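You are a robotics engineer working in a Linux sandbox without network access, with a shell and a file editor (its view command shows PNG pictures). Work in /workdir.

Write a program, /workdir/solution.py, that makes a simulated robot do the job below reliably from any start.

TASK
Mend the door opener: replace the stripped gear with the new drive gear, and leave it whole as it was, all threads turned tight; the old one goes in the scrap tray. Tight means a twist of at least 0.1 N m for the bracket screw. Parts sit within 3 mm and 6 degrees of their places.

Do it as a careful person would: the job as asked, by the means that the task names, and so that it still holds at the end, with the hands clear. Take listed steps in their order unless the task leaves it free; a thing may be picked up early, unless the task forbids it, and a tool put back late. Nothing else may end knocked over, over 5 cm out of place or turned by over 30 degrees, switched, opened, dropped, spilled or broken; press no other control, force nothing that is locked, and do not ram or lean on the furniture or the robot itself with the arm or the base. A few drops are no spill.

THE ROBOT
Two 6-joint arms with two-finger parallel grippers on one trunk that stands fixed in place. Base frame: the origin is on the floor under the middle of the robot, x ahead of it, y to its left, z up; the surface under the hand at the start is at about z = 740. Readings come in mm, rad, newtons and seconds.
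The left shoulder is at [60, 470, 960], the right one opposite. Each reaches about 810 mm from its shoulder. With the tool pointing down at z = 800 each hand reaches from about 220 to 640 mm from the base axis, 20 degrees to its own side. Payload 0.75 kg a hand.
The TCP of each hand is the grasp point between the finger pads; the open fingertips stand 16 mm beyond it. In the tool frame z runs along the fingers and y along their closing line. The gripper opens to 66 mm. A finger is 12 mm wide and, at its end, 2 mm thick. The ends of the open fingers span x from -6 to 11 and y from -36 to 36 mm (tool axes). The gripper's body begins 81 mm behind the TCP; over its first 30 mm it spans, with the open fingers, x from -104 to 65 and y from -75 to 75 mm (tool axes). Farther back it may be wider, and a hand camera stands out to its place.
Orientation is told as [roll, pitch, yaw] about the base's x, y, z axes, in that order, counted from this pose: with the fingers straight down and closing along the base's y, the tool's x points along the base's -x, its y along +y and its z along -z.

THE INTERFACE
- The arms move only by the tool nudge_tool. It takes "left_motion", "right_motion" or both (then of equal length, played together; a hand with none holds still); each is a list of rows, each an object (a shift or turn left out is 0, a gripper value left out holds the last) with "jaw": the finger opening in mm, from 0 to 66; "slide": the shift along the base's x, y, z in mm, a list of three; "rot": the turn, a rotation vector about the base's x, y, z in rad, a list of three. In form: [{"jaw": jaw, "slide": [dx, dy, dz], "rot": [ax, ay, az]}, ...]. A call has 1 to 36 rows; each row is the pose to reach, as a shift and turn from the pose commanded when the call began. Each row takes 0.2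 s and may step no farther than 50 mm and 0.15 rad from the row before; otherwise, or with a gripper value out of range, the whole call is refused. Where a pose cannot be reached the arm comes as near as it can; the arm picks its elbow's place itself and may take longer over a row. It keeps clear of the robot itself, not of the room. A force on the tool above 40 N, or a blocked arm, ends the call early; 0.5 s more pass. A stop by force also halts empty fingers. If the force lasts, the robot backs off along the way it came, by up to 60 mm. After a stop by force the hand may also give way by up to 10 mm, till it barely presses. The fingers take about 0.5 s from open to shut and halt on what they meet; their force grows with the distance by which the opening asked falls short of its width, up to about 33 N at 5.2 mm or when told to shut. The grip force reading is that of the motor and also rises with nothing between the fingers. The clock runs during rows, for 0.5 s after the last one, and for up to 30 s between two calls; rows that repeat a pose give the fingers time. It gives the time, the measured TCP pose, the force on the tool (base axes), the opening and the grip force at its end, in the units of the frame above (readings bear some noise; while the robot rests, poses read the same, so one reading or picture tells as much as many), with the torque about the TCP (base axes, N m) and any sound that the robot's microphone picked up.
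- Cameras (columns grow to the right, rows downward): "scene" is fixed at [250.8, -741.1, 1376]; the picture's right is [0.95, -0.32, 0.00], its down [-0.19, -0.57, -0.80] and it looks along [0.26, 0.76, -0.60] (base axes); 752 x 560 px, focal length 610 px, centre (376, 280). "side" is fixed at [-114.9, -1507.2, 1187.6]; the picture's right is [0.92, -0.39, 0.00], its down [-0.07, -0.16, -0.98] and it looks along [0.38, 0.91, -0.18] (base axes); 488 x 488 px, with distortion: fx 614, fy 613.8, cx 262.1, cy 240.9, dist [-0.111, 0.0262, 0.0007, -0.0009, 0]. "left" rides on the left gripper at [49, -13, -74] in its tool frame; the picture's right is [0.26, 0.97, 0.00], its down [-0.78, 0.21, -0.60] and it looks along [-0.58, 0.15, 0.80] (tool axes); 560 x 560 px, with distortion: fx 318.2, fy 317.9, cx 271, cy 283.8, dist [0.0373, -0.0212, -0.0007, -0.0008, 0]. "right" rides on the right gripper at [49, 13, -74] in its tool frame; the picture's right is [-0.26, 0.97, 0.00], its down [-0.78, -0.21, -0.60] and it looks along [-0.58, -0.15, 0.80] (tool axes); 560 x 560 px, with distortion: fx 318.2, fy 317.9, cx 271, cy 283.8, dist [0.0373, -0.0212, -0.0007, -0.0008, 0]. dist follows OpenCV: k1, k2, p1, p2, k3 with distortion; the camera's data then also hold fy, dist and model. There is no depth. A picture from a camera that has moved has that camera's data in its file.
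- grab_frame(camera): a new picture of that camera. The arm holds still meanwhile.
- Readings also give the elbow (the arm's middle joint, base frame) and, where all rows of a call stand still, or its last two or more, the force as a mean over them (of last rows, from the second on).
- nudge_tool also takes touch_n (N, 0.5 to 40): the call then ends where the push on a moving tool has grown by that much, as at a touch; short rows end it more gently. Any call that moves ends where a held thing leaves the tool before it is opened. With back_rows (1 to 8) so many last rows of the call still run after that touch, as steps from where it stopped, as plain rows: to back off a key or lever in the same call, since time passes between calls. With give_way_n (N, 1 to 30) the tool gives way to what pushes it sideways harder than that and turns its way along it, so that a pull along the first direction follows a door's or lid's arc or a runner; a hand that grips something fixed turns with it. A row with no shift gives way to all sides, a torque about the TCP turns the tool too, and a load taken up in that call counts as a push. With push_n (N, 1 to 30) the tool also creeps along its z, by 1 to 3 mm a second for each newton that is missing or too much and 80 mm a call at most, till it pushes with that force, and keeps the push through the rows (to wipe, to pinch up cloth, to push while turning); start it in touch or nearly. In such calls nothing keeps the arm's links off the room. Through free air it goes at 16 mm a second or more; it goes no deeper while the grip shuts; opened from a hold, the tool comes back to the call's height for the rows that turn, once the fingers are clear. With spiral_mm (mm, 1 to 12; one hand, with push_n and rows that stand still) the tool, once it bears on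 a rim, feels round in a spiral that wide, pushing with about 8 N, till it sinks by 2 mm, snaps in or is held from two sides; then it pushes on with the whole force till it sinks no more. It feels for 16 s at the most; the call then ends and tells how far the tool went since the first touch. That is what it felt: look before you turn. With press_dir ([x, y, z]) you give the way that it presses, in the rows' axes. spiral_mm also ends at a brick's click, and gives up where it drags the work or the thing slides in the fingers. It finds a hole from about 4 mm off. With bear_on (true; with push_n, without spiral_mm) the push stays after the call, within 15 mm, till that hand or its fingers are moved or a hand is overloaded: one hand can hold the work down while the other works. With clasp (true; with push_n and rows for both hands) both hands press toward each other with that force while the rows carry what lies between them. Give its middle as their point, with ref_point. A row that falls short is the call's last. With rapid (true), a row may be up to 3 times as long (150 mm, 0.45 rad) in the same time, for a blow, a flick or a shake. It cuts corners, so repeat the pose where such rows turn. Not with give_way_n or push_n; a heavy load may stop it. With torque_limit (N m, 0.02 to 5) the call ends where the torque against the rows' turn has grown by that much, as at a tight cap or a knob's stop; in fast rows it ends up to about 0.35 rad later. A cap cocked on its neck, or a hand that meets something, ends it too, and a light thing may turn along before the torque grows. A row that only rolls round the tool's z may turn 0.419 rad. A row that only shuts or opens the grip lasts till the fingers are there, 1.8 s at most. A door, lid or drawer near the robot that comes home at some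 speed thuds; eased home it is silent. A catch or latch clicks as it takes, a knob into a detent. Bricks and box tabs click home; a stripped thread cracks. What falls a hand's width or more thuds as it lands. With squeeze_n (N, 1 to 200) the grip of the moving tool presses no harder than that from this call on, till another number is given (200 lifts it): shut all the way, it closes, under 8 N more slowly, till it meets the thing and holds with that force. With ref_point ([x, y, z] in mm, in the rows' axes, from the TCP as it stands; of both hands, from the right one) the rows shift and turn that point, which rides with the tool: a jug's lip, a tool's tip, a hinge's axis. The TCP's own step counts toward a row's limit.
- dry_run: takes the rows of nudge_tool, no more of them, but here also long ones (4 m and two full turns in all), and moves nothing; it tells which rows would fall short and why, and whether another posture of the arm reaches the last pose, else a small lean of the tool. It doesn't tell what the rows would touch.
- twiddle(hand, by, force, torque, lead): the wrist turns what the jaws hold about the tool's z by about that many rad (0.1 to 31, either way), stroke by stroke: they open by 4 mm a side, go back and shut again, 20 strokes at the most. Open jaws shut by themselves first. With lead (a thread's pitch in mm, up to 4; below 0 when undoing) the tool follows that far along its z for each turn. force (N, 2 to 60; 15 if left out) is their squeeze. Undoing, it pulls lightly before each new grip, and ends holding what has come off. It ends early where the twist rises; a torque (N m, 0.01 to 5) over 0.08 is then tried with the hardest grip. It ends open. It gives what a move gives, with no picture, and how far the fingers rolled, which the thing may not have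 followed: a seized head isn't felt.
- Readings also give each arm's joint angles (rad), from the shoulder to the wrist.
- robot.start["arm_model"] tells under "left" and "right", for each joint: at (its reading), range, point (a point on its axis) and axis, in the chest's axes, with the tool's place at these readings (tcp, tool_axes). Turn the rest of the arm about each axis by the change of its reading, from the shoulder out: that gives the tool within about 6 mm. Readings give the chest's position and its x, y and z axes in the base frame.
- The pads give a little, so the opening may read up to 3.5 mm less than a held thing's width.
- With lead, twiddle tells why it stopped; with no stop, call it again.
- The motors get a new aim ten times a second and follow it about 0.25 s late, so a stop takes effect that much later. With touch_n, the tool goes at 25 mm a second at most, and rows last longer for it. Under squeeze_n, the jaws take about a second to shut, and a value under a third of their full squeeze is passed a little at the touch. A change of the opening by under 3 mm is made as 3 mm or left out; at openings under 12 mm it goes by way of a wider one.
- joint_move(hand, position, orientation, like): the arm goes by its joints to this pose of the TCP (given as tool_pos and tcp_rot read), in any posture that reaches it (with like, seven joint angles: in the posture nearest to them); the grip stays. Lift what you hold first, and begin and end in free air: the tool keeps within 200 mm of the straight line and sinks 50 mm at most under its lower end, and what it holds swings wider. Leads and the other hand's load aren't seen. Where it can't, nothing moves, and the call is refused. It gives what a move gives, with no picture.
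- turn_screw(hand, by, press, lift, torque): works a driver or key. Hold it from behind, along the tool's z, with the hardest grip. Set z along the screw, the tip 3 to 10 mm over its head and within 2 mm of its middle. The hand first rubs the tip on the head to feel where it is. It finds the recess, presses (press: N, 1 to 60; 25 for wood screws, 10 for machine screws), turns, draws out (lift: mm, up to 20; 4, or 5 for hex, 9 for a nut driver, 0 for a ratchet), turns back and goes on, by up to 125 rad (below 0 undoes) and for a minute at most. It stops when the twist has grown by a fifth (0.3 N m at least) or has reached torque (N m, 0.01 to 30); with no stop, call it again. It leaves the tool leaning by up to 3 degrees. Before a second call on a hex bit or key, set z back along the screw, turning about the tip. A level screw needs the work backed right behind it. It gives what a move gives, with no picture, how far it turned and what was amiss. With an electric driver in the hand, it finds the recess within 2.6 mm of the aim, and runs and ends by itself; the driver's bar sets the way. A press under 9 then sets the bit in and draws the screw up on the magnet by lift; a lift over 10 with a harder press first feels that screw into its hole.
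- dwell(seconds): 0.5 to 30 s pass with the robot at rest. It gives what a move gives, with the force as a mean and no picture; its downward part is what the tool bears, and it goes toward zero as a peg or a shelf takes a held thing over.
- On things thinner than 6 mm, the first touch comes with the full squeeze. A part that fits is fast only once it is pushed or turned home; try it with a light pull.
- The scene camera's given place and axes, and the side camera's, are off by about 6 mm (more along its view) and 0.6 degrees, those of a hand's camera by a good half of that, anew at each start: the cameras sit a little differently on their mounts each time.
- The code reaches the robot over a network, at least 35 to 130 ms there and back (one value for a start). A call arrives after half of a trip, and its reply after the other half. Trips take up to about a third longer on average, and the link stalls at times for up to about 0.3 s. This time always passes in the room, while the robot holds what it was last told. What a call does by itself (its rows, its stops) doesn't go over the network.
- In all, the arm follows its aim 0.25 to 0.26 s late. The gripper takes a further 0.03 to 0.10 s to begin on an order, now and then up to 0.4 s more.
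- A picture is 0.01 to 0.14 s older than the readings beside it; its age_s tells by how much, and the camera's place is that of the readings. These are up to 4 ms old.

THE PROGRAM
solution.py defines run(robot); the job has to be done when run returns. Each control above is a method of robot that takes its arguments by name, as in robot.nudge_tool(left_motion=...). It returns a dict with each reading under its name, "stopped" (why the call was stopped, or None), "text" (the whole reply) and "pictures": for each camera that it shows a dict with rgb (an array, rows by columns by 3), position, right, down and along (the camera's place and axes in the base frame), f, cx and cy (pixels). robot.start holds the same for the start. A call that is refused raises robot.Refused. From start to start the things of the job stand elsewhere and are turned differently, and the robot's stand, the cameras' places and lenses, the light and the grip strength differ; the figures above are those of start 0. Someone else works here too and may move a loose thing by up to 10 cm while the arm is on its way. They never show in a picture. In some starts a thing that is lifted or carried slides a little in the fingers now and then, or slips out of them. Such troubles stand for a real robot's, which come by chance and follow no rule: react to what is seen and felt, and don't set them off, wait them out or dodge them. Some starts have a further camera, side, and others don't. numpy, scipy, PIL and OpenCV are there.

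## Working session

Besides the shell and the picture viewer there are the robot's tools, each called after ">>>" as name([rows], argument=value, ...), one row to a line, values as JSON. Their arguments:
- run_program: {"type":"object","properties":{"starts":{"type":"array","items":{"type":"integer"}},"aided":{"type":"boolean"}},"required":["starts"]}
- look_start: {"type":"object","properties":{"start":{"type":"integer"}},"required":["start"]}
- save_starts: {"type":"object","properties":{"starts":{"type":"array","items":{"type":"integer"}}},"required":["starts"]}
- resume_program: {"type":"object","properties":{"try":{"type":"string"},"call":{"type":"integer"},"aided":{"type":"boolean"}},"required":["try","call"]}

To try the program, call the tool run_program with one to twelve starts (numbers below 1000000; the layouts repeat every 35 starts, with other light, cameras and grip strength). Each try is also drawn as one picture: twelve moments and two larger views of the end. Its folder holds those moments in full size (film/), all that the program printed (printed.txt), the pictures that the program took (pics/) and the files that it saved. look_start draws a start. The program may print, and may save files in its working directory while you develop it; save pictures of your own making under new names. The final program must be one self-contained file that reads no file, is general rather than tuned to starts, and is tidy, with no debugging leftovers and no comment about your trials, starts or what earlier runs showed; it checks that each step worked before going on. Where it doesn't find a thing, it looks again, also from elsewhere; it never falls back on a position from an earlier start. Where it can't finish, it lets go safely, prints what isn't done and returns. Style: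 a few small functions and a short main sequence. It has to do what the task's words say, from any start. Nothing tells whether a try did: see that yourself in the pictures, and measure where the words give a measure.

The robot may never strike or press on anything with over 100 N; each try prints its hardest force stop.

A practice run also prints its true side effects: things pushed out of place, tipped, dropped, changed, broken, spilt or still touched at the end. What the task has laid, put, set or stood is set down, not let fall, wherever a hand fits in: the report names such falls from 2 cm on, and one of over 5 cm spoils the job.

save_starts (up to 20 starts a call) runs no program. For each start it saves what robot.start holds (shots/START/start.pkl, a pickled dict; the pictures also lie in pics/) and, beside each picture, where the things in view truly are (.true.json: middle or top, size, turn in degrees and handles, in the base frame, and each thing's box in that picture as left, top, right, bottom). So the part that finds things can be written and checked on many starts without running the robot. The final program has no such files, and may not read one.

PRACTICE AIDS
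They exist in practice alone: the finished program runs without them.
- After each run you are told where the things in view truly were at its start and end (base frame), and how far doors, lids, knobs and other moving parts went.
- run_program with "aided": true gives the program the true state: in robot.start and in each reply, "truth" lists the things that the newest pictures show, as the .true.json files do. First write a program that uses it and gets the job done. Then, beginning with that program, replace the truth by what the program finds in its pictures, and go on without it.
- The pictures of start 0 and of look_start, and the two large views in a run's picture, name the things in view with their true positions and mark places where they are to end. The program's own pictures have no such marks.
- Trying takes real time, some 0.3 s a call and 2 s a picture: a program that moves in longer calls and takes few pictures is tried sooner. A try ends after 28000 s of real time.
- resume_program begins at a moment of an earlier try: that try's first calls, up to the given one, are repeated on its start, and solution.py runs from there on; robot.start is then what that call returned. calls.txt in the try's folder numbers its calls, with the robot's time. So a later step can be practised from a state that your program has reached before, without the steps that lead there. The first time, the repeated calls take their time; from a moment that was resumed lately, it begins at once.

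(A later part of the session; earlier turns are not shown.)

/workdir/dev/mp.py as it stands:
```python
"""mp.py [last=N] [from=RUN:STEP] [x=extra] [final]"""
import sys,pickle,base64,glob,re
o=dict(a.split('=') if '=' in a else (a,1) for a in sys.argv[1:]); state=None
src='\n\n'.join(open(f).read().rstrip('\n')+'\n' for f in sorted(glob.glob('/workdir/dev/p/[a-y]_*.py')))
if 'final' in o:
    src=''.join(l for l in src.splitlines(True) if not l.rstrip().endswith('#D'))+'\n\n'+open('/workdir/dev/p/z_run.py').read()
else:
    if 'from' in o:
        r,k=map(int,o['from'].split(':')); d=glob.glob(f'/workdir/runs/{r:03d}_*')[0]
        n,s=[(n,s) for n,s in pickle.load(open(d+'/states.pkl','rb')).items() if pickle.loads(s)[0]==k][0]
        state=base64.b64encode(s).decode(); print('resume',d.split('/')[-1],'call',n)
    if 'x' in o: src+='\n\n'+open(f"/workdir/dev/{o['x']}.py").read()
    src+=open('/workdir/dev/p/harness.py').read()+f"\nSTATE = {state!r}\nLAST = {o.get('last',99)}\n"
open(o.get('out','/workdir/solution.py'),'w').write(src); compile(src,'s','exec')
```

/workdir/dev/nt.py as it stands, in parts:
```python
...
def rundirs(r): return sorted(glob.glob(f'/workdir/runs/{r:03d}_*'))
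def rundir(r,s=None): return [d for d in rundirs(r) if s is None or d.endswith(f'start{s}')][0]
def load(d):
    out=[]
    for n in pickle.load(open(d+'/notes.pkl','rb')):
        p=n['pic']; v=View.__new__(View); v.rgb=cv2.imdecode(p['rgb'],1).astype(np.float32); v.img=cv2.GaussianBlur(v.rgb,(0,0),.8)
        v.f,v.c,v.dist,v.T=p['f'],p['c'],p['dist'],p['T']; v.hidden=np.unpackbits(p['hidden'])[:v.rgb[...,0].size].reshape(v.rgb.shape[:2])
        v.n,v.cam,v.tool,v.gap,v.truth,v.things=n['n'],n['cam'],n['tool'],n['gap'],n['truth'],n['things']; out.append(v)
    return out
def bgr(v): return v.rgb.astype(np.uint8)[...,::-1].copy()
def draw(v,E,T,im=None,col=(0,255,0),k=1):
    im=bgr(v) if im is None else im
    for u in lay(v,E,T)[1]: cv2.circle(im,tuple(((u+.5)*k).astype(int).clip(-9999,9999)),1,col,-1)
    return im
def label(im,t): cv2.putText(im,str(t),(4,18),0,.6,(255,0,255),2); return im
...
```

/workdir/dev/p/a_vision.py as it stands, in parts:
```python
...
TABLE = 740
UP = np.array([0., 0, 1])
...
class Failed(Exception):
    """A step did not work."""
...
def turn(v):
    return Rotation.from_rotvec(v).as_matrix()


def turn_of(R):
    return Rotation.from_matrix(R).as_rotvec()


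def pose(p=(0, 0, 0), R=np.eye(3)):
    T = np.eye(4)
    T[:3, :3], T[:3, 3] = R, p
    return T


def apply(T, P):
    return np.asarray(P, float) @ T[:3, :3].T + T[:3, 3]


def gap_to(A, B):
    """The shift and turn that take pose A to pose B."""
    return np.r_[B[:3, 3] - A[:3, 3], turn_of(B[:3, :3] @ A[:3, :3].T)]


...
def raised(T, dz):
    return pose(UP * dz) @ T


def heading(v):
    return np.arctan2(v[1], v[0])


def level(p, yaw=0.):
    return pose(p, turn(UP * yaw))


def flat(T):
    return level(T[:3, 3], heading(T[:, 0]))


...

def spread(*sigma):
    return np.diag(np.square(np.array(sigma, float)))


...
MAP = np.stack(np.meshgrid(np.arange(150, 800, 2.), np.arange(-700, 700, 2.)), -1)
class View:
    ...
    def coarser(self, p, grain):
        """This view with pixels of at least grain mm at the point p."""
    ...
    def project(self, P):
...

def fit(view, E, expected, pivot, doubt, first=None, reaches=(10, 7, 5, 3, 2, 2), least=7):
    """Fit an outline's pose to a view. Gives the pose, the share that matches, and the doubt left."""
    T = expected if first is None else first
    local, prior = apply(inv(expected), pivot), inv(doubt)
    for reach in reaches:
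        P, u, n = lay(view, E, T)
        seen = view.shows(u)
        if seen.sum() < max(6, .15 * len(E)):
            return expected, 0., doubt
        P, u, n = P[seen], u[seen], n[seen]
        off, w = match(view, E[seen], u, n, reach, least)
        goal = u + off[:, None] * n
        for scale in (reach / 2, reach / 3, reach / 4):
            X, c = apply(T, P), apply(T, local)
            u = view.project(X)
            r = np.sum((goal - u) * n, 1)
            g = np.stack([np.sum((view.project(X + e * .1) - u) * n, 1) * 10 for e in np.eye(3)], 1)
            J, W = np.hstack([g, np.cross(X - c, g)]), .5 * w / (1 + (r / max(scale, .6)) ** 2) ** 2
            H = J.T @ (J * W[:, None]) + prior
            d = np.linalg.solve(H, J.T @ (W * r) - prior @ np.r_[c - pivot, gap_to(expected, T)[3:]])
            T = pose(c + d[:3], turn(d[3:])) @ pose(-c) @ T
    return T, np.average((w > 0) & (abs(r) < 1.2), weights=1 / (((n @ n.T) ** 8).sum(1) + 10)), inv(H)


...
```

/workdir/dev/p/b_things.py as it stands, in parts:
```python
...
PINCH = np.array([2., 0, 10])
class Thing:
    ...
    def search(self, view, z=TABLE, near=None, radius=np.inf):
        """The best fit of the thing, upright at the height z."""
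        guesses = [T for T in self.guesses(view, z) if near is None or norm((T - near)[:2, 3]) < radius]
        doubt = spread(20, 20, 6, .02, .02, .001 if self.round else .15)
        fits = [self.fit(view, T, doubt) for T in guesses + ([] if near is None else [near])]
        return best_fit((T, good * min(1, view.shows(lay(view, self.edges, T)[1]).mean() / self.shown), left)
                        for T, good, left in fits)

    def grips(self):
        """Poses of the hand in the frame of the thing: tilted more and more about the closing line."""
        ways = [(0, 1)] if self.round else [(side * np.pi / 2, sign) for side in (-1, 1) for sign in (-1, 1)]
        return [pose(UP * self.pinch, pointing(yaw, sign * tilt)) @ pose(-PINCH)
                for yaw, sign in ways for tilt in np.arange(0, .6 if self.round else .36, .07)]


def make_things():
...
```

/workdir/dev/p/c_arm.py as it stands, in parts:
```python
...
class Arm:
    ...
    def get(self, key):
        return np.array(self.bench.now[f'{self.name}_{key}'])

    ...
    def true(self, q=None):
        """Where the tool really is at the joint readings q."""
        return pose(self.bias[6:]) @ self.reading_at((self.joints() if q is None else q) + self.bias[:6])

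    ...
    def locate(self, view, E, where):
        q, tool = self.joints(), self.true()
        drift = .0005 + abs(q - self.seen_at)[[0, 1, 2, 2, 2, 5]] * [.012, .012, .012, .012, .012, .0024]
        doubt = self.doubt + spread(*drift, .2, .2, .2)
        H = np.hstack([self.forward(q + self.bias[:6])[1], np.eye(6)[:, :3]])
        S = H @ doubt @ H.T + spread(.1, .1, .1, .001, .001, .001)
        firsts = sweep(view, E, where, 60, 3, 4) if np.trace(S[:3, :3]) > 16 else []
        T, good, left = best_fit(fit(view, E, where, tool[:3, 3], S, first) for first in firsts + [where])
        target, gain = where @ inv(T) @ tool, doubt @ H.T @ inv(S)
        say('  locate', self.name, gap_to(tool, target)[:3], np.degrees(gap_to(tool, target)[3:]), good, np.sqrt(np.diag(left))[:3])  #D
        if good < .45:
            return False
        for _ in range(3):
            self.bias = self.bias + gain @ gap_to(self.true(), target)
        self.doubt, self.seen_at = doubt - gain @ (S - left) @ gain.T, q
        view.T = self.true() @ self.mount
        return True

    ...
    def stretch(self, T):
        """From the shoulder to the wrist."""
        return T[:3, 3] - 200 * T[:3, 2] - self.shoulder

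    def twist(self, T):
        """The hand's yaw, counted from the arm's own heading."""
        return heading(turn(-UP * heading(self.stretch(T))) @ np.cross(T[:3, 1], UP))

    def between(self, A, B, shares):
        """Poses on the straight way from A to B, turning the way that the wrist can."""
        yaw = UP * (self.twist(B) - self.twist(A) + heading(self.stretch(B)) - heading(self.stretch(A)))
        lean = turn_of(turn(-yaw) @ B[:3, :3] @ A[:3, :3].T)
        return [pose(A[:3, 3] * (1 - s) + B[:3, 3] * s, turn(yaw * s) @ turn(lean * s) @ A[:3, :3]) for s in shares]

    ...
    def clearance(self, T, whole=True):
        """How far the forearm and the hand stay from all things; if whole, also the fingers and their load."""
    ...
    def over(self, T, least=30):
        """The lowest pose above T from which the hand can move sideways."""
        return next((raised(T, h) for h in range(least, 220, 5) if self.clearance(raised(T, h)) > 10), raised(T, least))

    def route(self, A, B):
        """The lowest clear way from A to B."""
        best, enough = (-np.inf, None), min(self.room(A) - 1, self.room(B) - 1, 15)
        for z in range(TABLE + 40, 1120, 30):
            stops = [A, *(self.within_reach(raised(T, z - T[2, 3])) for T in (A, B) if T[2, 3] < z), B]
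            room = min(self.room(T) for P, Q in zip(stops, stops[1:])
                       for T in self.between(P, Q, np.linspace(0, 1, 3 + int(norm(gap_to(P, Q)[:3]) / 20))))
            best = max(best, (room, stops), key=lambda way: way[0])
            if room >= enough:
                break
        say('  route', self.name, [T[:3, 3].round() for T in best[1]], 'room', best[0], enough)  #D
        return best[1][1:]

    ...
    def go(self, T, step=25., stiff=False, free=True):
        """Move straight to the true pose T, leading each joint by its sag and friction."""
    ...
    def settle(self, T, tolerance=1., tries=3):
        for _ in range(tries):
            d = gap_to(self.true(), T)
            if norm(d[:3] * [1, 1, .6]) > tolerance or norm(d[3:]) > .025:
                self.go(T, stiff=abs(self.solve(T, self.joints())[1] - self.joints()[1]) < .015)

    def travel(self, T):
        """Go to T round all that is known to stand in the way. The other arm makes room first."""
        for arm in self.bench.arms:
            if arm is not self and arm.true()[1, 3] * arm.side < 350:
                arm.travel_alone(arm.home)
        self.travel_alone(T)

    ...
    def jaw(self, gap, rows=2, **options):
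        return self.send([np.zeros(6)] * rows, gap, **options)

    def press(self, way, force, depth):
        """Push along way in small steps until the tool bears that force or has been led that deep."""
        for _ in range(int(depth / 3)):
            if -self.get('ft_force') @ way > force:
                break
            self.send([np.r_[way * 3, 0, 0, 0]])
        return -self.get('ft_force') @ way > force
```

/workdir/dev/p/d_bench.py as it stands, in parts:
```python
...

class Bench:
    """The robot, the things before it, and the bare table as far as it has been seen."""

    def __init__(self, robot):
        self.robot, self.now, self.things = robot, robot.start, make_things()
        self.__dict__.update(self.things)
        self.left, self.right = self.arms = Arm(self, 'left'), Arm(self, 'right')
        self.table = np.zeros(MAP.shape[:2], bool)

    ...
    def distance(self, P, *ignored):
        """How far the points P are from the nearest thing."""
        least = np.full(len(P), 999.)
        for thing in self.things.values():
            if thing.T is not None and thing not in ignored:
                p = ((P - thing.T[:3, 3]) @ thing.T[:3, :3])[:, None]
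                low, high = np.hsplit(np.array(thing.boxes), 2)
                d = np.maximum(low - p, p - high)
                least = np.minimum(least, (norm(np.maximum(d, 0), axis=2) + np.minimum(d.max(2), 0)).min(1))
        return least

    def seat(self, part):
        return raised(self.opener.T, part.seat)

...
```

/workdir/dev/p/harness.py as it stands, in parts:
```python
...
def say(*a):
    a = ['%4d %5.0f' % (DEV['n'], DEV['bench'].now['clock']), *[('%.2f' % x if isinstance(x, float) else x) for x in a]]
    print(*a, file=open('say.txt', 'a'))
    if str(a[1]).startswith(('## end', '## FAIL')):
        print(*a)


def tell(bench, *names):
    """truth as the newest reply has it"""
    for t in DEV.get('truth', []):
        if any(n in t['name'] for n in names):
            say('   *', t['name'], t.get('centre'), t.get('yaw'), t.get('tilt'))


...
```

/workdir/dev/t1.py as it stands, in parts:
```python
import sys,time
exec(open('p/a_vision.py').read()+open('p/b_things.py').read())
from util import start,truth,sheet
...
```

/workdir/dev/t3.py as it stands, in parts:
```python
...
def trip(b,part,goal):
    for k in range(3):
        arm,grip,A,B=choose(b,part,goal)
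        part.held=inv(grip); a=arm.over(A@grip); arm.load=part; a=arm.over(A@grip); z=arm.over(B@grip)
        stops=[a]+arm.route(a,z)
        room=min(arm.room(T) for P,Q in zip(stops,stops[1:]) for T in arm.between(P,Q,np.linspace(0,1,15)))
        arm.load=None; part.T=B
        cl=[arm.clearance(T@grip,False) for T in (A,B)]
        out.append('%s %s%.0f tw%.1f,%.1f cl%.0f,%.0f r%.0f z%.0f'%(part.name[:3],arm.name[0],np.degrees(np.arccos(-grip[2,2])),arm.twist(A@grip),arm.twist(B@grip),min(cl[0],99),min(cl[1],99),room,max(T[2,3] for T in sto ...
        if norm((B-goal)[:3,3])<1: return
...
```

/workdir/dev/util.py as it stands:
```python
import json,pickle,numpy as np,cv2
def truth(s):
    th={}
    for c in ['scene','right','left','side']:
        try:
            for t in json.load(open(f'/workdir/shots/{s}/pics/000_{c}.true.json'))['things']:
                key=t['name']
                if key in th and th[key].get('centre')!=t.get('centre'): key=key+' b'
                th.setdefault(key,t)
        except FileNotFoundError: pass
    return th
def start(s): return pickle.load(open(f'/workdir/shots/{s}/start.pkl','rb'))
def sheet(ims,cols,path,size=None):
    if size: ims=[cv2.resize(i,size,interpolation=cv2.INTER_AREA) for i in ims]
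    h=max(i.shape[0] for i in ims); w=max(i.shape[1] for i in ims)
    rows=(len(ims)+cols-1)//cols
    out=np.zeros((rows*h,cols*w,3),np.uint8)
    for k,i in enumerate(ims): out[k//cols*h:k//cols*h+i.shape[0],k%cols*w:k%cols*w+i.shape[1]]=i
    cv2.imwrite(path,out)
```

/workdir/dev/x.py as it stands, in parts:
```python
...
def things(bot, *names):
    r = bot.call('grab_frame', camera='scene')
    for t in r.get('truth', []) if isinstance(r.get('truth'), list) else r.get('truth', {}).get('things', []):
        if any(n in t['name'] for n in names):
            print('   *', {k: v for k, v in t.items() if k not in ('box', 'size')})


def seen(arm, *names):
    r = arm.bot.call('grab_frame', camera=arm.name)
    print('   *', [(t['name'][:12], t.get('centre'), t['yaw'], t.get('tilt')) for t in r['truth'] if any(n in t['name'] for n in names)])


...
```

View /workdir/dev/a.png

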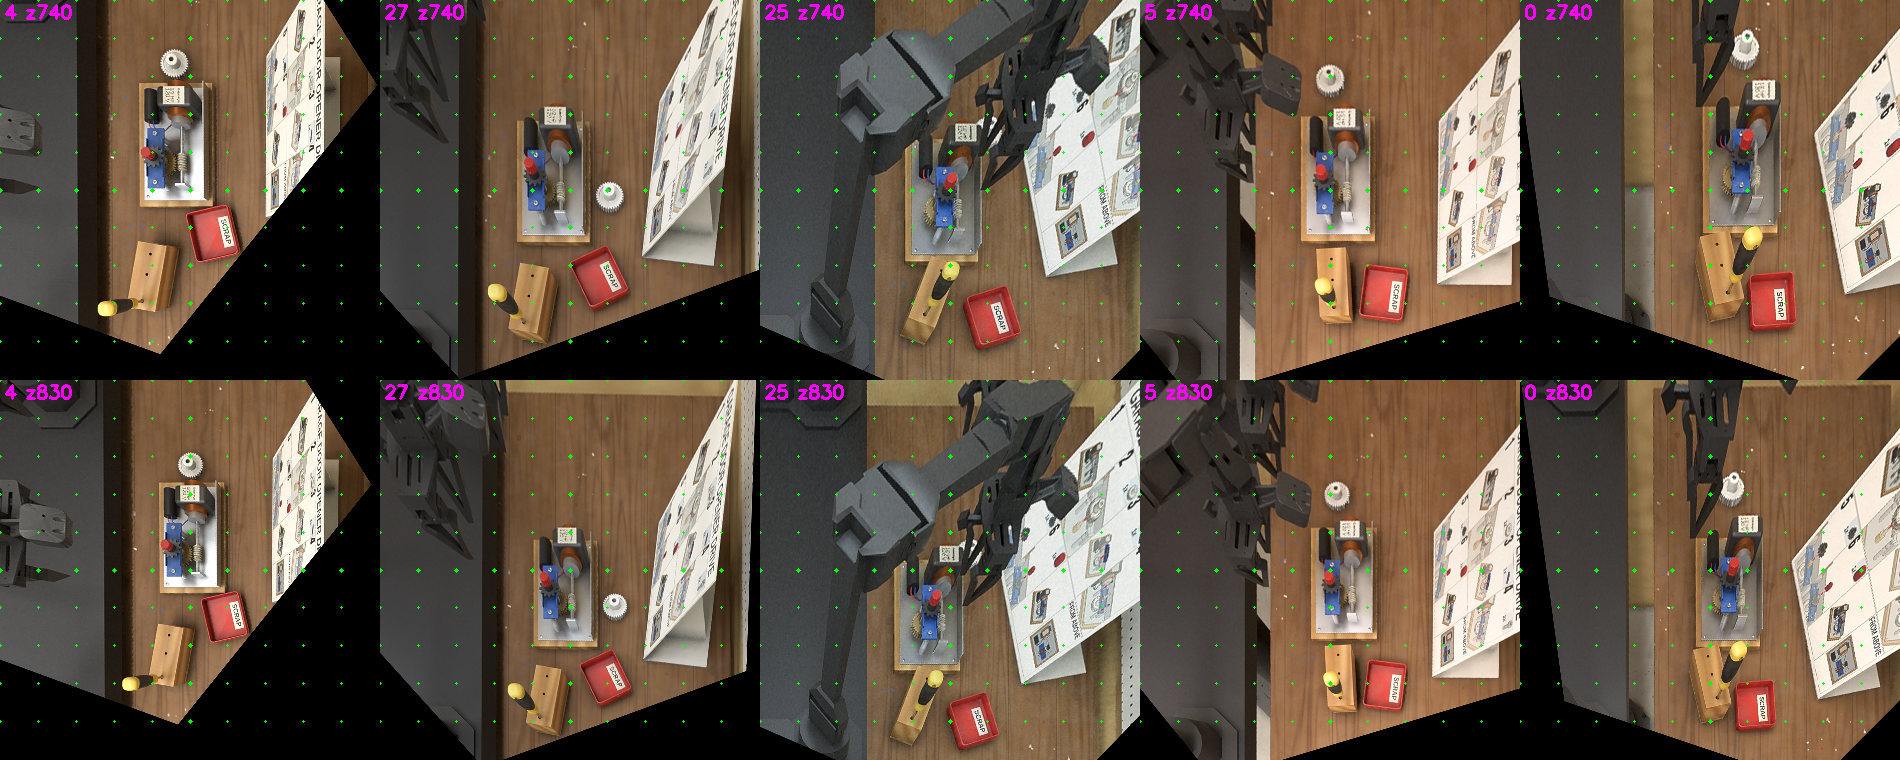

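```bash
cd /workdir/dev; python3 - <<'E'
s=open('p/d_bench.py').read()
s=s.replace('''        """How far the points P are from the nearest thing."""
        least = np.full(len(P), 999.)
''','''        """How far the points P are from the nearest thing, or from the robot's own platform."""
        least = norm(np.maximum(P[:, ::2] - PLATFORM, 0), axis=1)
''').replace("class Bench:","PLATFORM = 180, 838\n\n\nclass Bench:")
open('p/d_bench.py','w').write(s)
s=open('p/a_vision.py').read()
s=s.replace('''def level(p''','''def lean(T):
    return np.arccos(min(abs(T[2, 2]), 1))


def level(p''')
open('p/a_vision.py','w').write(s)
E
cat > p/e_move.py <<'E'
# ---------------------------------------------------------------- choosing a grip and a place

def on_shaft(bench, T):
    return norm((T - bench.opener.T)[:2, 3]) < 8 and T[2, 3] > TABLE + 25


def stance(arm, part, grip, T, any_yaw):
    """The cost of holding a part at T with this grip, and the part's pose at the best yaw."""
    bench, best = arm.bench, (np.inf, T)
    ahead = heading(T[:3, 3] - arm.shoulder) - heading(-grip[:, 0])
    lift = TABLE + 130 - T[2, 3] if on_shaft(bench, T) else 40
    for option in [level(T[:3, 3], ahead + yaw) for yaw in sorted(np.arange(-5, 6) * .35, key=abs)] if any_yaw else [T]:
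        hand = option @ grip
        cost = 50 * lean(hand) + 4 * arm.twist(hand) ** 2
        if cost < best[0] and abs(arm.twist(hand)) < 2.3 and norm(arm.stretch(raised(hand, lift))) < arm.REACH:
            room = min(arm.room(hand, False), arm.room(raised(hand, lift), False))
            if not on_shaft(bench, T) and not part.round:
                room = min(room, bench.distance(apply(option, part.bulk - UP * 15), part, bench.sprocket).min() - 8)
            best = min(best, (cost + 2 * max(15 - room, 0) + 6 * max(3 - room, 0), option), key=first)
    return best


def holds(bench, part, T, any_yaw):
    """For each arm and grip: the cost, the arm, the grip and the part's pose."""
    return [(cost, arm, grip, P) for arm in bench.arms for grip in part.grips()
            for cost, P in [stance(arm, part, grip, T, any_yaw)]]


def free_spot(bench, part, trips):
    """The cost and pose of the best bare place for the part.

    Each trip names a part, the trip's other end, and that part's height over the place.
    """
    inside = 2 * cv2.distanceTransform(bench.table.astype(np.uint8), cv2.DIST_L2, 3)[::6, ::6].ravel()
    P = np.c_[MAP[::6, ::6].reshape(-1, 2), np.full(len(inside), TABLE)]
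    P = P[(inside > 42) & (bench.distance(P, part) > part.patch[0] / 2 + 20)]
    ends = [(thing, z, sorted(holds(bench, thing, T, thing.round), key=first)) for thing, T, z in trips]
    best = np.inf, None
    for p in sorted(P, key=lambda p: norm(p - bench.opener.T[:3, 3])):
        cost = norm(p - bench.opener.T[:3, 3]) / 12 + sum(ways[0][0] for _, _, ways in ends)
        for thing, z, ways in ends:
            extra = np.inf
            for there, arm, grip, _ in ways:
                if there - ways[0][0] < min(extra, best[0] - cost, 30):
                    extra = min(extra, there - ways[0][0] + stance(arm, thing, grip, level(p + UP * z), True)[0])
            cost += extra
        best = min(best, (cost, level(p)), key=first)
    say('spot', part.name, best[0], None if best[1] is None else best[1][:3, 3])  #D
    return best


def choose(bench, part, goal):
    """The arm, the grip and the part's two poses for one trip to the goal, or to a stop on the way."""
    def cheapest(goal):
        ends = holds(bench, part, part.T, part.round), holds(bench, part, goal, part.round or not on_shaft(bench, goal))
        return min(((a[0] + b[0], *a[1:], b[3]) for a, b in zip(*ends)), key=first)

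    cost, *way = cheapest(goal)
    if cost > 50:
        relay, stop = free_spot(bench, part, [(part, part.T, 0), (part, goal, 0)])
        if relay < cost - 10 and norm((stop - part.T)[:3, 3]) > 30:
            cost, *way = cheapest(stop)
    say('choose', part.name, way[0].name, 'cost', cost, 'tilt', np.degrees(lean(way[1])), [(T[:3, 3].round(), round(way[0].twist(T @ way[1]), 2), round(way[0].clearance(T @ way[1], False))) for T in way[2:]])  #D
    if cost == np.inf:
        raise Failed(f'the {part.name} is out of reach')
    return way
E
cat > p/f_carry.py <<'E'
# ---------------------------------------------------------------- moving a part

class Missed(Exception):
    """An attempt went wrong in a way that another one may mend."""


def spot(arm, part):
    """Look for the part close to where it should be, and note its place. Tells whether it was seen."""
    view, bench = arm.view(), arm.bench
    if on_shaft(bench, part.T):
        T, good, _ = part.fit(view, part.T, spread(2, 2, 3, .01, .01, .001 if part.round else .03), (7, 5, 3, 2, 2))
        say('spot on shaft', part.name, gap_to(part.T, T)[:3], np.degrees(gap_to(part.T, T)[3:]), good); tell(bench, part.name)  #D
        return view.located and good > part.sure and norm(gap_to(part.T, T)[:3]) < 4
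    T, good, _ = part.search(view, part.T[2, 3], part.T, 130)
    say('spot', part.name, gap_to(part.T, T)[:3], np.degrees(gap_to(part.T, T)[3:]), good); tell(bench, part.name)  #D
    if good > part.sure:
        part.T = flat(T)
    return good > part.sure


def holding(arm, part):
    return abs(arm.get('finger_gap') - part.width) < 3


def take(arm, part, grip, start):
    """Pinch the part and lift it clear."""
    arm.jaw(min(part.width + 24, 64), 1)
    arm.travel(arm.over(start @ grip, 40))
    if not spot(arm, part):
        raise Missed(f'the {part.name} is not where it was')
    if norm((part.T - start)[:2, 3]) > 20:
        raise Missed(f'the {part.name} has moved')
    start = level(part.T[:3, 3], heading((start if part.round else part.T)[:, 0]))
    arm.settle(arm.over(start @ grip), 2)
    arm.go(raised(start @ grip, 2), 8)
    arm.settle(start @ grip, 1.3)
    arm.jaw(0, 3, squeeze_n=200)
    say('pinched', part.name, gap_to(start @ grip, arm.true())[:3], arm.get('finger_gap'), arm.get('ft_force'))  #D
    arm.load, part.held = part, inv(arm.true()) @ start
    part.held[1, 3] = 0
    for _ in range(3):
        if holding(arm, part) and arm.clearance(arm.true()) < 6 or arm.true()[2, 3] < (start @ grip)[2, 3] + 15:
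            arm.go(raised(arm.over(start @ grip), 4), 6, free=False)
    if not holding(arm, part):
        raise Missed(f'the {part.name} is not in the hand')


def in_hand(arm, part):
    """Note how the part sits in the fingers now."""
    view, tool = arm.view(), arm.true()
    axes = np.kron(np.eye(2), tool[:3, :3])
    doubt = axes @ spread(3, .7, 3, .01, .07, .01) @ axes.T
    T, good, _ = fit(view.coarser(tool[:3, 3], part.grain), part.edges, tool @ part.held, apply(tool, PINCH), doubt)
    say('in hand', part.name, gap_to(part.held, inv(tool) @ T)[:3], np.degrees(gap_to(part.held, inv(tool) @ T)[3:]), good, 'at', T[:3, 3], arm.get('finger_gap')); tell(arm.bench, part.name)  #D
    if good > .45:
        part.held = inv(tool) @ T


def put(arm, part, grip, goal):
    """Bring the held part over the goal, lower it until it rests, and let go."""
    arm.travel(arm.over(goal @ grip))
    in_hand(arm, part)
    if not holding(arm, part):
        raise Missed(f'the {part.name} has slipped out')
    hand = pose(goal[:3, 3] - (goal @ grip @ part.held)[:3, 3]) @ goal @ grip
    arm.settle(arm.over(hand))
    say('over', gap_to(arm.over(hand), arm.true())[:3], np.degrees(gap_to(arm.over(hand), arm.true())[3:]))  #D
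    arm.go(raised(hand, 2), 5, free=False)
    say('low', gap_to(hand, arm.true())[:3], arm.get('ft_force'))  #D
    arm.press(-UP, 7, 15)
    say('pressed', gap_to(hand, arm.true())[:3], arm.get('ft_force'))  #D
    if arm.true()[2, 3] > hand[2, 3] + 9:
        arm.go(arm.over(hand), 8, free=False)
        raise Missed(f'the {part.name} does not go down')
    part.T = goal
    release(arm, part)


def release(arm, part):
    arm.jaw(min(part.width + 20, 64))
    arm.load = None
    arm.go(arm.over(arm.true(), 40), 12, free=False)


def move(bench, part, goal):
    """Move a part to the goal and see that it is there."""
    for _ in range(6):
        arm, grip, start, end = choose(bench, part, goal)
        take(arm, part, grip, start)
        put(arm, part, grip, end)
        if spot(arm, part) and norm((end - goal)[:3, 3]) < 1:
            return
    raise Failed(f'the {part.name} could not be moved')
E
cat > p/y_main.py <<'E'
def park(bench, part, *riders):
    """Set a part down on the bare table, where the riders can later be laid on it."""
    _, place = free_spot(bench, part, [(part, part.T, 0)] + [(rider, rider.T, 17) for rider in riders])
    if place is None:
        raise Failed(f'there is no room for the {part.name}')
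    move(bench, part, place)


def refit(bench, part):
    move(bench, part, bench.seat(part))


def plan(bench):
    return [('find the things', survey),
            ('take off the cap', park, bench.cap),
            ('take off the sprocket', park, bench.sprocket, bench.bracket),
            ('put the sprocket back', refit, bench.sprocket),
            ('put the cap back', refit, bench.cap),
            ]
E
python3 - <<'E'
s=open('/workdir/dev/p/a_vision.py').read()
s=s.replace('''def spread(''','''def first(option):
    return option[0]


def spread(''').replace("doubt, first=None","doubt, guess=None").replace("T = expected if first is None else first","T = expected if guess is None else guess")
open('/workdir/dev/p/a_vision.py','w').write(s)
s=open('/workdir/dev/p/c_arm.py').read()
s=s.replace("firsts = sweep","guesses = sweep").replace("S, first) for first in firsts + [where])","S, guess) for guess in guesses + [where])").replace("key=lambda way: way[0]","key=first").replace("lean = turn_of(turn(-yaw)","rest = turn_of(turn(-yaw)").replace("turn(lean * s)","turn(rest * s)")
open('/workdir/dev/p/c_arm.py','w').write(s)
s=open('/workdir/dev/t3.py').read()
s=s.replace("0)]))","0)])[1])").replace("17)]))","17)])[1])").replace("np.arccos(-grip[2,2])","lean(grip)")
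s=s.replace("""out.append('%s %s%.0f tw%.1f,%.1f cl%.0f,%.0f r%.0f z%.0f'%(part.name[:3],arm.name[0],np.degrees(lean(grip)),arm.twist(A@grip),arm.twist(B@grip),min(cl[0],99),min(cl[1],99),room,max(T[2,3] for T in stops))""","""out.append('%s %s%.0f c%.0f'%(part.name[:3],arm.name[0],np.degrees(lean(grip)),min(*cl,room))""")
open('/workdir/dev/t3.py','w').write(s)
E
python3 t3.py; python3 mp.py
```

```text
0 [450 -40] sha r4 c13 @330,-40 | spr r4 c11 @294,20 | bra r4 c13 | str r4 c9 | new l20 c12 2s
1 [450 -90] sha r0 c13 @330,-88 | spr r0 c11 @294,-28 | bra r0 c13 | str r0 c11 | new l0 c18 @282,92 | new r8 c12 4s
2 [450  60] sha l0 c13 @330,56 | spr l0 c11 @294,-4 | bra l0 c13 | str r24 c11 | new l24 c-2 2s
3 [450  60] sha l0 c13 @318,56 | spr l0 c11 @306,176 | bra l0 c13 | str r24 c11 | new l0 c12 1s
4 [350  60] sha l0 c13 @510,104 | spr l0 c11 @558,188 | bra l0 c13 | str r12 c9 | new l0 c12 7s
5 [400 -40] sha r0 c13 @282,-40 | spr r0 c11 @282,-160 | bra r0 c13 | str r0 c11 | new l12 c8 2s
6 [400  10] sha l4 c13 @282,8 | spr l4 c11 @270,128 | bra l0 c12 | str r8 c11 | new l4 c12 3s
7 [450 -40] sha r4 c13 @438,-184 | spr r4 c11 @474,-232 | bra r4 c13 | str r4 c8 | new l20 c12 1s
8 [450  60] sha l0 c13 @330,56 | spr l0 c11 @306,164 | bra l0 c13 | str r24 c11 | new l0 c12 2s
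9 [400 -40] sha r0 c13 @282,-40 | spr r0 c11 @270,68 | bra r0 c13 | str r0 c11 | new l12 c8 2s
10 [400  10] sha l4 c13 @282,8 | spr l4 c11 @270,128 | bra l0 c12 | str r16 c9 | new l4 c12 3s
11 [450 -90] sha r0 c13 @330,-88 | spr r0 c11 @318,32 | bra r0 c13 | str r0 c11 | new l32 c15 7s
12 [350  60] sha l0 c13 @510,104 | spr l0 c11 @282,332 | bra l0 c13 | str r12 c9 | new l0 c10 7s
13 [350  60] sha l0 c13 @510,104 | spr l0 c11 @546,152 | bra l0 c13 | str r12 c9 | new l0 c12 6s
14 [450  60] sha l0 c13 @330,56 | spr l0 c11 @294,-4 | bra l0 c13 | str r24 c11 | new l28 c14 3s
15 [400  60] sha l0 c13 @282,56 | spr l0 c11 @270,176 | bra l0 c13 | str r16 c6 | new l0 c11 2s
16 [400  10] sha l4 c13 @282,8 | spr l4 c11 @270,128 | bra l0 c12 | str r8 c11 | new l4 c12 3s
17 [400  60] sha l0 c13 @282,56 | spr l0 c11 @270,176 | bra l0 c13 | str r16 c6 | new l0 c12 2s
18 [400  10] sha l4 c13 @282,8 | spr l4 c11 @270,128 | bra l0 c13 | str r8 c11 | new l4 c11 3s
19 [450  60] sha l0 c13 @330,56 | spr l0 c11 @294,128 | bra l0 c13 | str r24 c10 | new l8 c3 10s
20 [450 -40] sha r4 c13 @330,-40 | spr r4 c11 @306,68 | bra r4 c13 | str r4 c8 | new l20 c12 2s
21 [400  10] sha l4 c13 @282,20 | spr l4 c11 @270,140 | bra l0 c12 | str r8 c11 | new l4 c12 4s
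22 [ 450 -140] sha r0 c13 @330,-136 | spr r0 c11 @294,-76 | bra r0 c13 | str r0 c11 | new l0 c21 @306,56 | new r0 c12 2s
23 [350 -40] sha r0 c13 @426,-184 | spr r0 c11 @402,-388 | bra r0 c13 | str r0 c11 | new l8 c11 3s
24 [400 -40] sha r0 c13 @282,-40 | spr r0 c11 @270,68 | bra r0 c13 | str r0 c11 | new l12 c8 2s
25 [350 -90] sha r0 c13 @462,-232 | spr r0 c11 @534,-136 | bra r0 c13 | str r0 c11 | new l20 c10 1s
26 [450  10] sha l12 c13 @330,20 | spr l12 c11 @306,128 | bra l12 c13 | str r16 c10 | new l12 c9 4s
27 [350 -40] sha r0 c13 @342,-184 | spr r0 c11 @258,-244 | bra r0 c10 | str r0 c11 | new r16 c10 5s
28 [450 -40] sha r4 c13 @330,-40 | spr r4 c11 @306,-148 | bra r4 c13 | str r4 c8 | new l20 c12 2s
29 [400  10] sha l4 c13 @282,8 | spr l4 c11 @270,128 | bra l0 c12 | str r8 c11 | new l20 c12 3s
30 [400 -40] sha r0 c13 @570,-184 | spr r0 c11 @630,-400 | bra r0 c13 | str r0 c11 | new l12 c8 4s
31 [400  10] sha l4 c13 @282,8 | spr l4 c11 @270,128 | bra l0 c12 | str r8 c11 | new l4 c12 3s
32 [450  60] sha l0 c13 @330,56 | spr l0 c11 @294,128 | bra l0 c13 | str r32 c11 | new l12 c5 9s
33 [450  60] sha l0 c13 @330,56 | spr l0 c11 @294,-4 | bra l0 c13 | str r24 c11 | new l12 c11 1s
34 [450  60] sha l0 c13 @330,56 | spr l0 c11 @294,-4 | bra l0 c13 | str r24 c10 | new l0 c12 1s<string>:758: RuntimeWarning: invalid value encountered in scalar subtract
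```

```bash
cd /workdir/dev; python3 - <<'E'
s=open('p/e_move.py').read()
s=s.replace("""        cost = norm(p - bench.opener.T[:3, 3]) / 12 + sum(ways[0][0] for _, _, ways in ends)
""","""        away = p - bench.opener.T[:3, 3]
        cost = norm(away) / 12 + max(away[0], 0) / 6 + sum(ways[0][0] for _, _, ways in ends)
""").replace("if there - ways[0][0] < min(extra, best[0] - cost, 30):","if there < ways[0][0] + min(extra, best[0] - cost, 30):")
s=s.replace("""            cost += extra
""","""            cost += min(extra, 1e6)
""").replace("    best = np.inf, None\n    for p in","    best = 1e5, None\n    for p in")
open('p/e_move.py','w').write(s)
E
python3 mp.py
```

```text
(no output)
```

>>> run_program(starts=[26,4], aided=true)

```text
start 26: the program ran to its end; ended at 68 s after 41 calls; force stops 0; side effects: none; picture: runs/035_start26/film.png
truly, at the start (base frame, mm): new drive gear middle [585.0, 292.0, 755.0], turned 28.0 degrees; bearing bracket middle [450.0, 10.0, 818.0], turned -90.0 degrees; chain sprocket middle [450.0, 10.0, 833.0], turned -90.0 degrees; bracket screw middle [450.0, 68.0, 811.0], turned -90.0 degrees; bracket screw middle [450.0, -48.0, 811.0], turned -90.0 degrees; shaft cap middle [450.0, 10.0, 851.0], turned -90.0 degrees; stripped gear middle [450.0, 10.0, 789.0], turned -90.0 degrees; scrap tray inside top [578.0, -189.0, 744.0], turned -7.0 degrees; cross screwdriver middle [398.0, -365.0, 848.0], turned -110.0 degrees; screw block middle [397.0, -301.0, 775.0], turned -92.0 degrees; scrap tray middle [578.0, -189.0, 754.0], turned -97.0 degrees
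truly, at the end (base frame, mm): new drive gear middle [585.0, 292.0, 755.0], turned 28.0 degrees; bearing bracket middle [450.0, 10.0, 818.0], turned -90.0 degrees; chain sprocket middle [450.0, 10.0, 833.0], turned -90.0 degrees; bracket screw middle [450.0, 68.0, 811.0], turned -90.0 degrees; bracket screw middle [450.0, -48.0, 811.0], turned -90.0 degrees; shaft cap middle [334.0, 12.0, 748.0], turned -99.0 degrees; stripped gear middle [450.0, 10.0, 789.0], turned -90.0 degrees; scrap tray inside top [578.0, -189.0, 744.0], turned -7.0 degrees; cross screwdriver middle [398.0, -365.0, 848.0], turned -110.0 degrees; scrap tray middle [578.0, -189.0, 754.0], turned -97.0 degrees; screw block middle [397.0, -301.0, 775.0], turned -92.0 degrees; leaflet middle [798.0, 72.0, 873.0], turned -101.0 degrees
Traceback (most recent call last):
  File "solution.py", line 980, in run
    action(bench, *args)
    ~~~~~~^^^^^^^^^^^^^^
  File "solution.py", line 886, in park
    move(bench, part, place)
    ~~~~^^^^^^^^^^^^^^^^^^^^
  File "solution.py", line 874, in move
    take(arm, part, grip, start)
    ~~~~^^^^^^^^^^^^^^^^^^^^^^^^
  File "solution.py", line 815, in take
    raise Missed(f'the {part.name} is not where it was')
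<run_path>.Missed: the sprocket is not where it was

  41    68 ## FAILED in 2

start 4: the program ran to its end; ended at 67 s after 36 calls; force stops 0; side effects: none; picture: runs/035_start4/film.png
truly, at the start (base frame, mm): new drive gear middle [366.0, 326.0, 755.0], turned 27.0 degrees; bearing bracket middle [350.0, 60.0, 818.0], turned -90.0 degrees; chain sprocket middle [350.0, 60.0, 833.0], turned -90.0 degrees; bracket screw middle [350.0, 118.0, 811.0], turned -90.0 degrees; bracket screw middle [350.0, 2.0, 811.0], turned -90.0 degrees; shaft cap middle [350.0, 60.0, 851.0], turned -90.0 degrees; stripped gear middle [350.0, 60.0, 789.0], turned -90.0 degrees; scrap tray inside top [466.0, -116.0, 744.0], turned 13.0 degrees; cross screwdriver middle [315.0, -286.0, 848.0], turned -118.0 degrees; screw block middle [323.0, -224.0, 775.0], turned -100.0 degrees; scrap tray middle [466.0, -116.0, 754.0], turned -77.0 degrees
truly, at the end (base frame, mm): new drive gear middle [366.0, 326.0, 755.0], turned 27.0 degrees; bearing bracket middle [350.0, 60.0, 818.0], turned -90.0 degrees; chain sprocket middle [350.0, 60.0, 833.0], turned -90.0 degrees; bracket screw middle [350.0, 118.0, 811.0], turned -90.0 degrees; bracket screw middle [350.0, 2.0, 811.0], turned -90.0 degrees; shaft cap middle [256.0, -71.0, 748.0], turned -65.0 degrees; stripped gear middle [350.0, 60.0, 789.0], turned -90.0 degrees; scrap tray inside top [466.0, -116.0, 744.0], turned 13.0 degrees; cross screwdriver middle [315.0, -286.0, 848.0], turned -118.0 degrees; scrap tray middle [466.0, -116.0, 754.0], turned -77.0 degrees; screw block middle [323.0, -224.0, 775.0], turned -100.0 degrees; leaflet middle [698.0, 137.0, 873.0], turned -90.0 degrees
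Traceback (most recent call last):
  File "solution.py", line 980, in run
    action(bench, *args)
    ~~~~~~^^^^^^^^^^^^^^
  File "solution.py", line 886, in park
    move(bench, part, place)
    ~~~~^^^^^^^^^^^^^^^^^^^^
  File "solution.py", line 874, in move
    take(arm, part, grip, start)
    ~~~~^^^^^^^^^^^^^^^^^^^^^^^^
  File "solution.py", line 815, in take
    raise Missed(f'the {part.name} is not where it was')
<run_path>.Missed: the sprocket is not where it was

  36    66 ## FAILED in 2
```

```bash
cd /workdir/runs; cat 035_start26/say.txt | cut -c1-200 | grep -v route
```

```text
   0     0 ## 0 find the things
   4     5 calibrate left [-1.44 -2.31  0.19] 1.00
   8    11 calibrate right [ 0.37 -3.13  5.82] 0.99
   9    11 find opener [446.79  17.53 741.37] 0.94
  11    15   locate left [-7.28  0.66  2.48] [-2.82 -0.82  1.  ] 0.93 [1.03 0.86 0.41]
  14    22   locate right [-6.51  6.35  2.39] [ 3.16  3.05 -2.22] 0.91 [1.02 0.88 0.73]
  14    22 find screwdriver block None 0.00
  14    22 find screwdriver block None 0.00
  14    22 find screwdriver block None 0.00
  14    22 find screwdriver block [ 394.16 -293.79  741.15] 1.00
  14    22 find scrap tray [ 580.31 -185.28  734.8 ] 0.89
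  14    22 find new gear None 0.00
  14    22 find new gear [544.28 189.92 740.5 ] 0.32
  14    22 find new gear [582.67 299.56 740.63] 0.72
  14    22 ## 1 take off the cap
  14    22 spot shaft cap 23.73 [330.  20. 740.]
  14    22 choose shaft cap left cost 14.00 tilt 8.02 [(array([447.,  18., 842.]), np.float64(-0.0), 59), (array([330.,  20., 740.]), np.float64(0.0), 28)]
  18    33   locate left [-1.17  0.66 -1.1 ] [-0.07  0.06  0.07] 0.95 [0.23 0.29 0.24]
  18    33 spot on shaft shaft cap [-0.48 -0.01 -0.42] [ 0. -0.  0.] 1.00
  18    33    * shaft cap [450.0, 10.0, 851.0] -90.00 0
  22    39 pinched shaft cap [-0.06 -0.09  0.87] 22.4 [-5.6  7.1 -0.8]
  27    47   locate left [-1.09 -0.97 -0.02] [ 0.02  0.07 -0.08] 0.76 [0.83 1.53 1.15]
  27    47 in hand shaft cap [0.41 0.   0.73] [-0.    0.09  0.  ] 1.00 at [329.05  19.83 768.09] 22.4
  27    47    * shaft cap [333.0, 13.0, 778.0] -99.00 0
  30    51 over [-0.56  0.01  0.12] [ 0.54  0.26 -0.17]
  31    53 low [ 0.24 -0.49  2.16] [ 0.7 -1.4  2.7]
  33    55 pressed [ 0.16 -0.51 -1.75] [-1.8  0.9  7.3]
  36    58   locate left [-0.27  1.05  0.78] [-0.01 -0.02  0.  ] 0.80 [0.29 0.65 0.54]
  36    58 spot shaft cap [-0.18 -0.1  -1.14] [ 0.06 -0.12  0.  ] 1.00
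  36    58    * shaft cap [334.0, 12.0, 748.0] -99.00 0
  36    58 ## 2 take off the sprocket
  36    58 spot sprocket 50.11 [306. -64. 740.]
  36    58 choose sprocket left cost 14.00 tilt 8.02 [(array([447.,  18., 825.]), np.float64(-0.0), 46), (array([306., -64., 740.]), np.float64(0.0), 49)]
  41    68   locate left [ 1.1   0.51 -0.64] [-0.02 -0.07  0.11] 0.95 [0.2  0.24 0.22]
  41    68 spot on shaft sprocket [ 0.2  -0.34  0.86] [-0.01 -0.   -0.  ] 0.33
  41    68    * chain sprocket [450.0, 10.0, 833.0] -90.00 0
  41    68 Traceback (most recent call last):
  File "solution.py", line 980, in run
    action(bench, *args)
    ~~~~~~^^^^^^^^^^^^^^
  File "solution.py", line 886, in park
    move(bench, part, place)
    ~~~~^^^^^^^^^^^^^^^^^^^^
  File "solution.py", line 874, in move
    take(arm, part, grip, start)
    ~~~~^^^^^^^^^^^^^^^^^^^^^^^^
  File "solution.py", line 815, in take
    raise Missed(f'the {part.name} is not where it was')
<run_path>.Missed: the sprocket is not where it was

  41    68 ## FAILED in 2
```

```bash
cd /workdir/dev; cat > vw.py <<'E'
"""vw.py run start thing index-slice [size]: crops round the thing with its outline"""
from nt import *
r,s,k=int(sys.argv[1]),sys.argv[2],sys.argv[3]; ims=[]; half=int(sys.argv[5]) if len(sys.argv)>5 else 110
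for d in ([rundir(r,int(x)) for x in s.split(',')] if s!='all' else rundirs(r)):
    V=load(d); t=make_things()[k]
    sel=[v for v in V if v.n in map(int,sys.argv[4][1:].split(','))] if sys.argv[4][0]=='n' else eval('V['+sys.argv[4]+']')
    for v in sel:
        T=v.things[k][0]
        if v.things[k][1] is not None and v.gap is not None and abs(v.gap-getattr(t,'width',0))<3: T=v.tool@v.things[k][1]
        u=v.project(T[:3,3]).clip(0,560); x,y=(u-half).astype(int); K=380/2/half
        big=draw(v,t.edges,T,cv2.resize(bgr(v),None,fx=K,fy=K,interpolation=cv2.INTER_CUBIC),k=K)
        big=cv2.copyMakeBorder(big,600,600,600,600,0); ims.append(label(big[600+int(y*K):600+int(y*K)+380,600+int(x*K):600+int(x*K)+380].copy(),f"{d.split('start')[1]}:{v.n}"))
sheet(ims,min(len(ims),5),'/workdir/dev/a.png')
E
python3 vw.py 35 all sprocket -2: 130
```

```text
(no output)
```

View /workdir/dev/a.png

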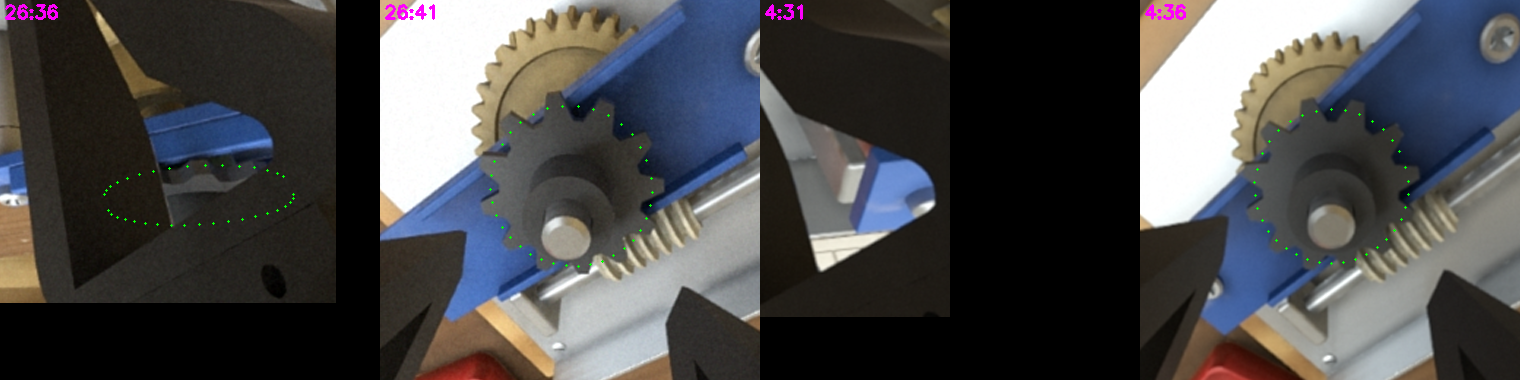

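```bash
cd /workdir/dev; python3 - <<'E'
from nt import *
v=load(rundir(35,26))[-1]; T=v.things['sprocket'][0]
a=np.radians(np.arange(0,360,.3)); r=np.arange(28,16,-.06)
P=np.stack([np.outer(r,np.cos(a)),np.outer(r,np.sin(a)),np.full((len(r),len(a)),3.)],-1)
u=v.project(apply(T,P)).astype(np.float32); im=cv2.remap(v.rgb,u[...,0],u[...,1],cv2.INTER_CUBIC).clip(0,255).astype(np.uint8)[...,::-1].copy()
for rr in (20,22,24,26): im[int((28-rr)/.06),::6]=(0,255,0)
im[::5,::100]=(0,255,0)
cv2.imwrite('a.png',im)
E
```

```text
(no output)
```

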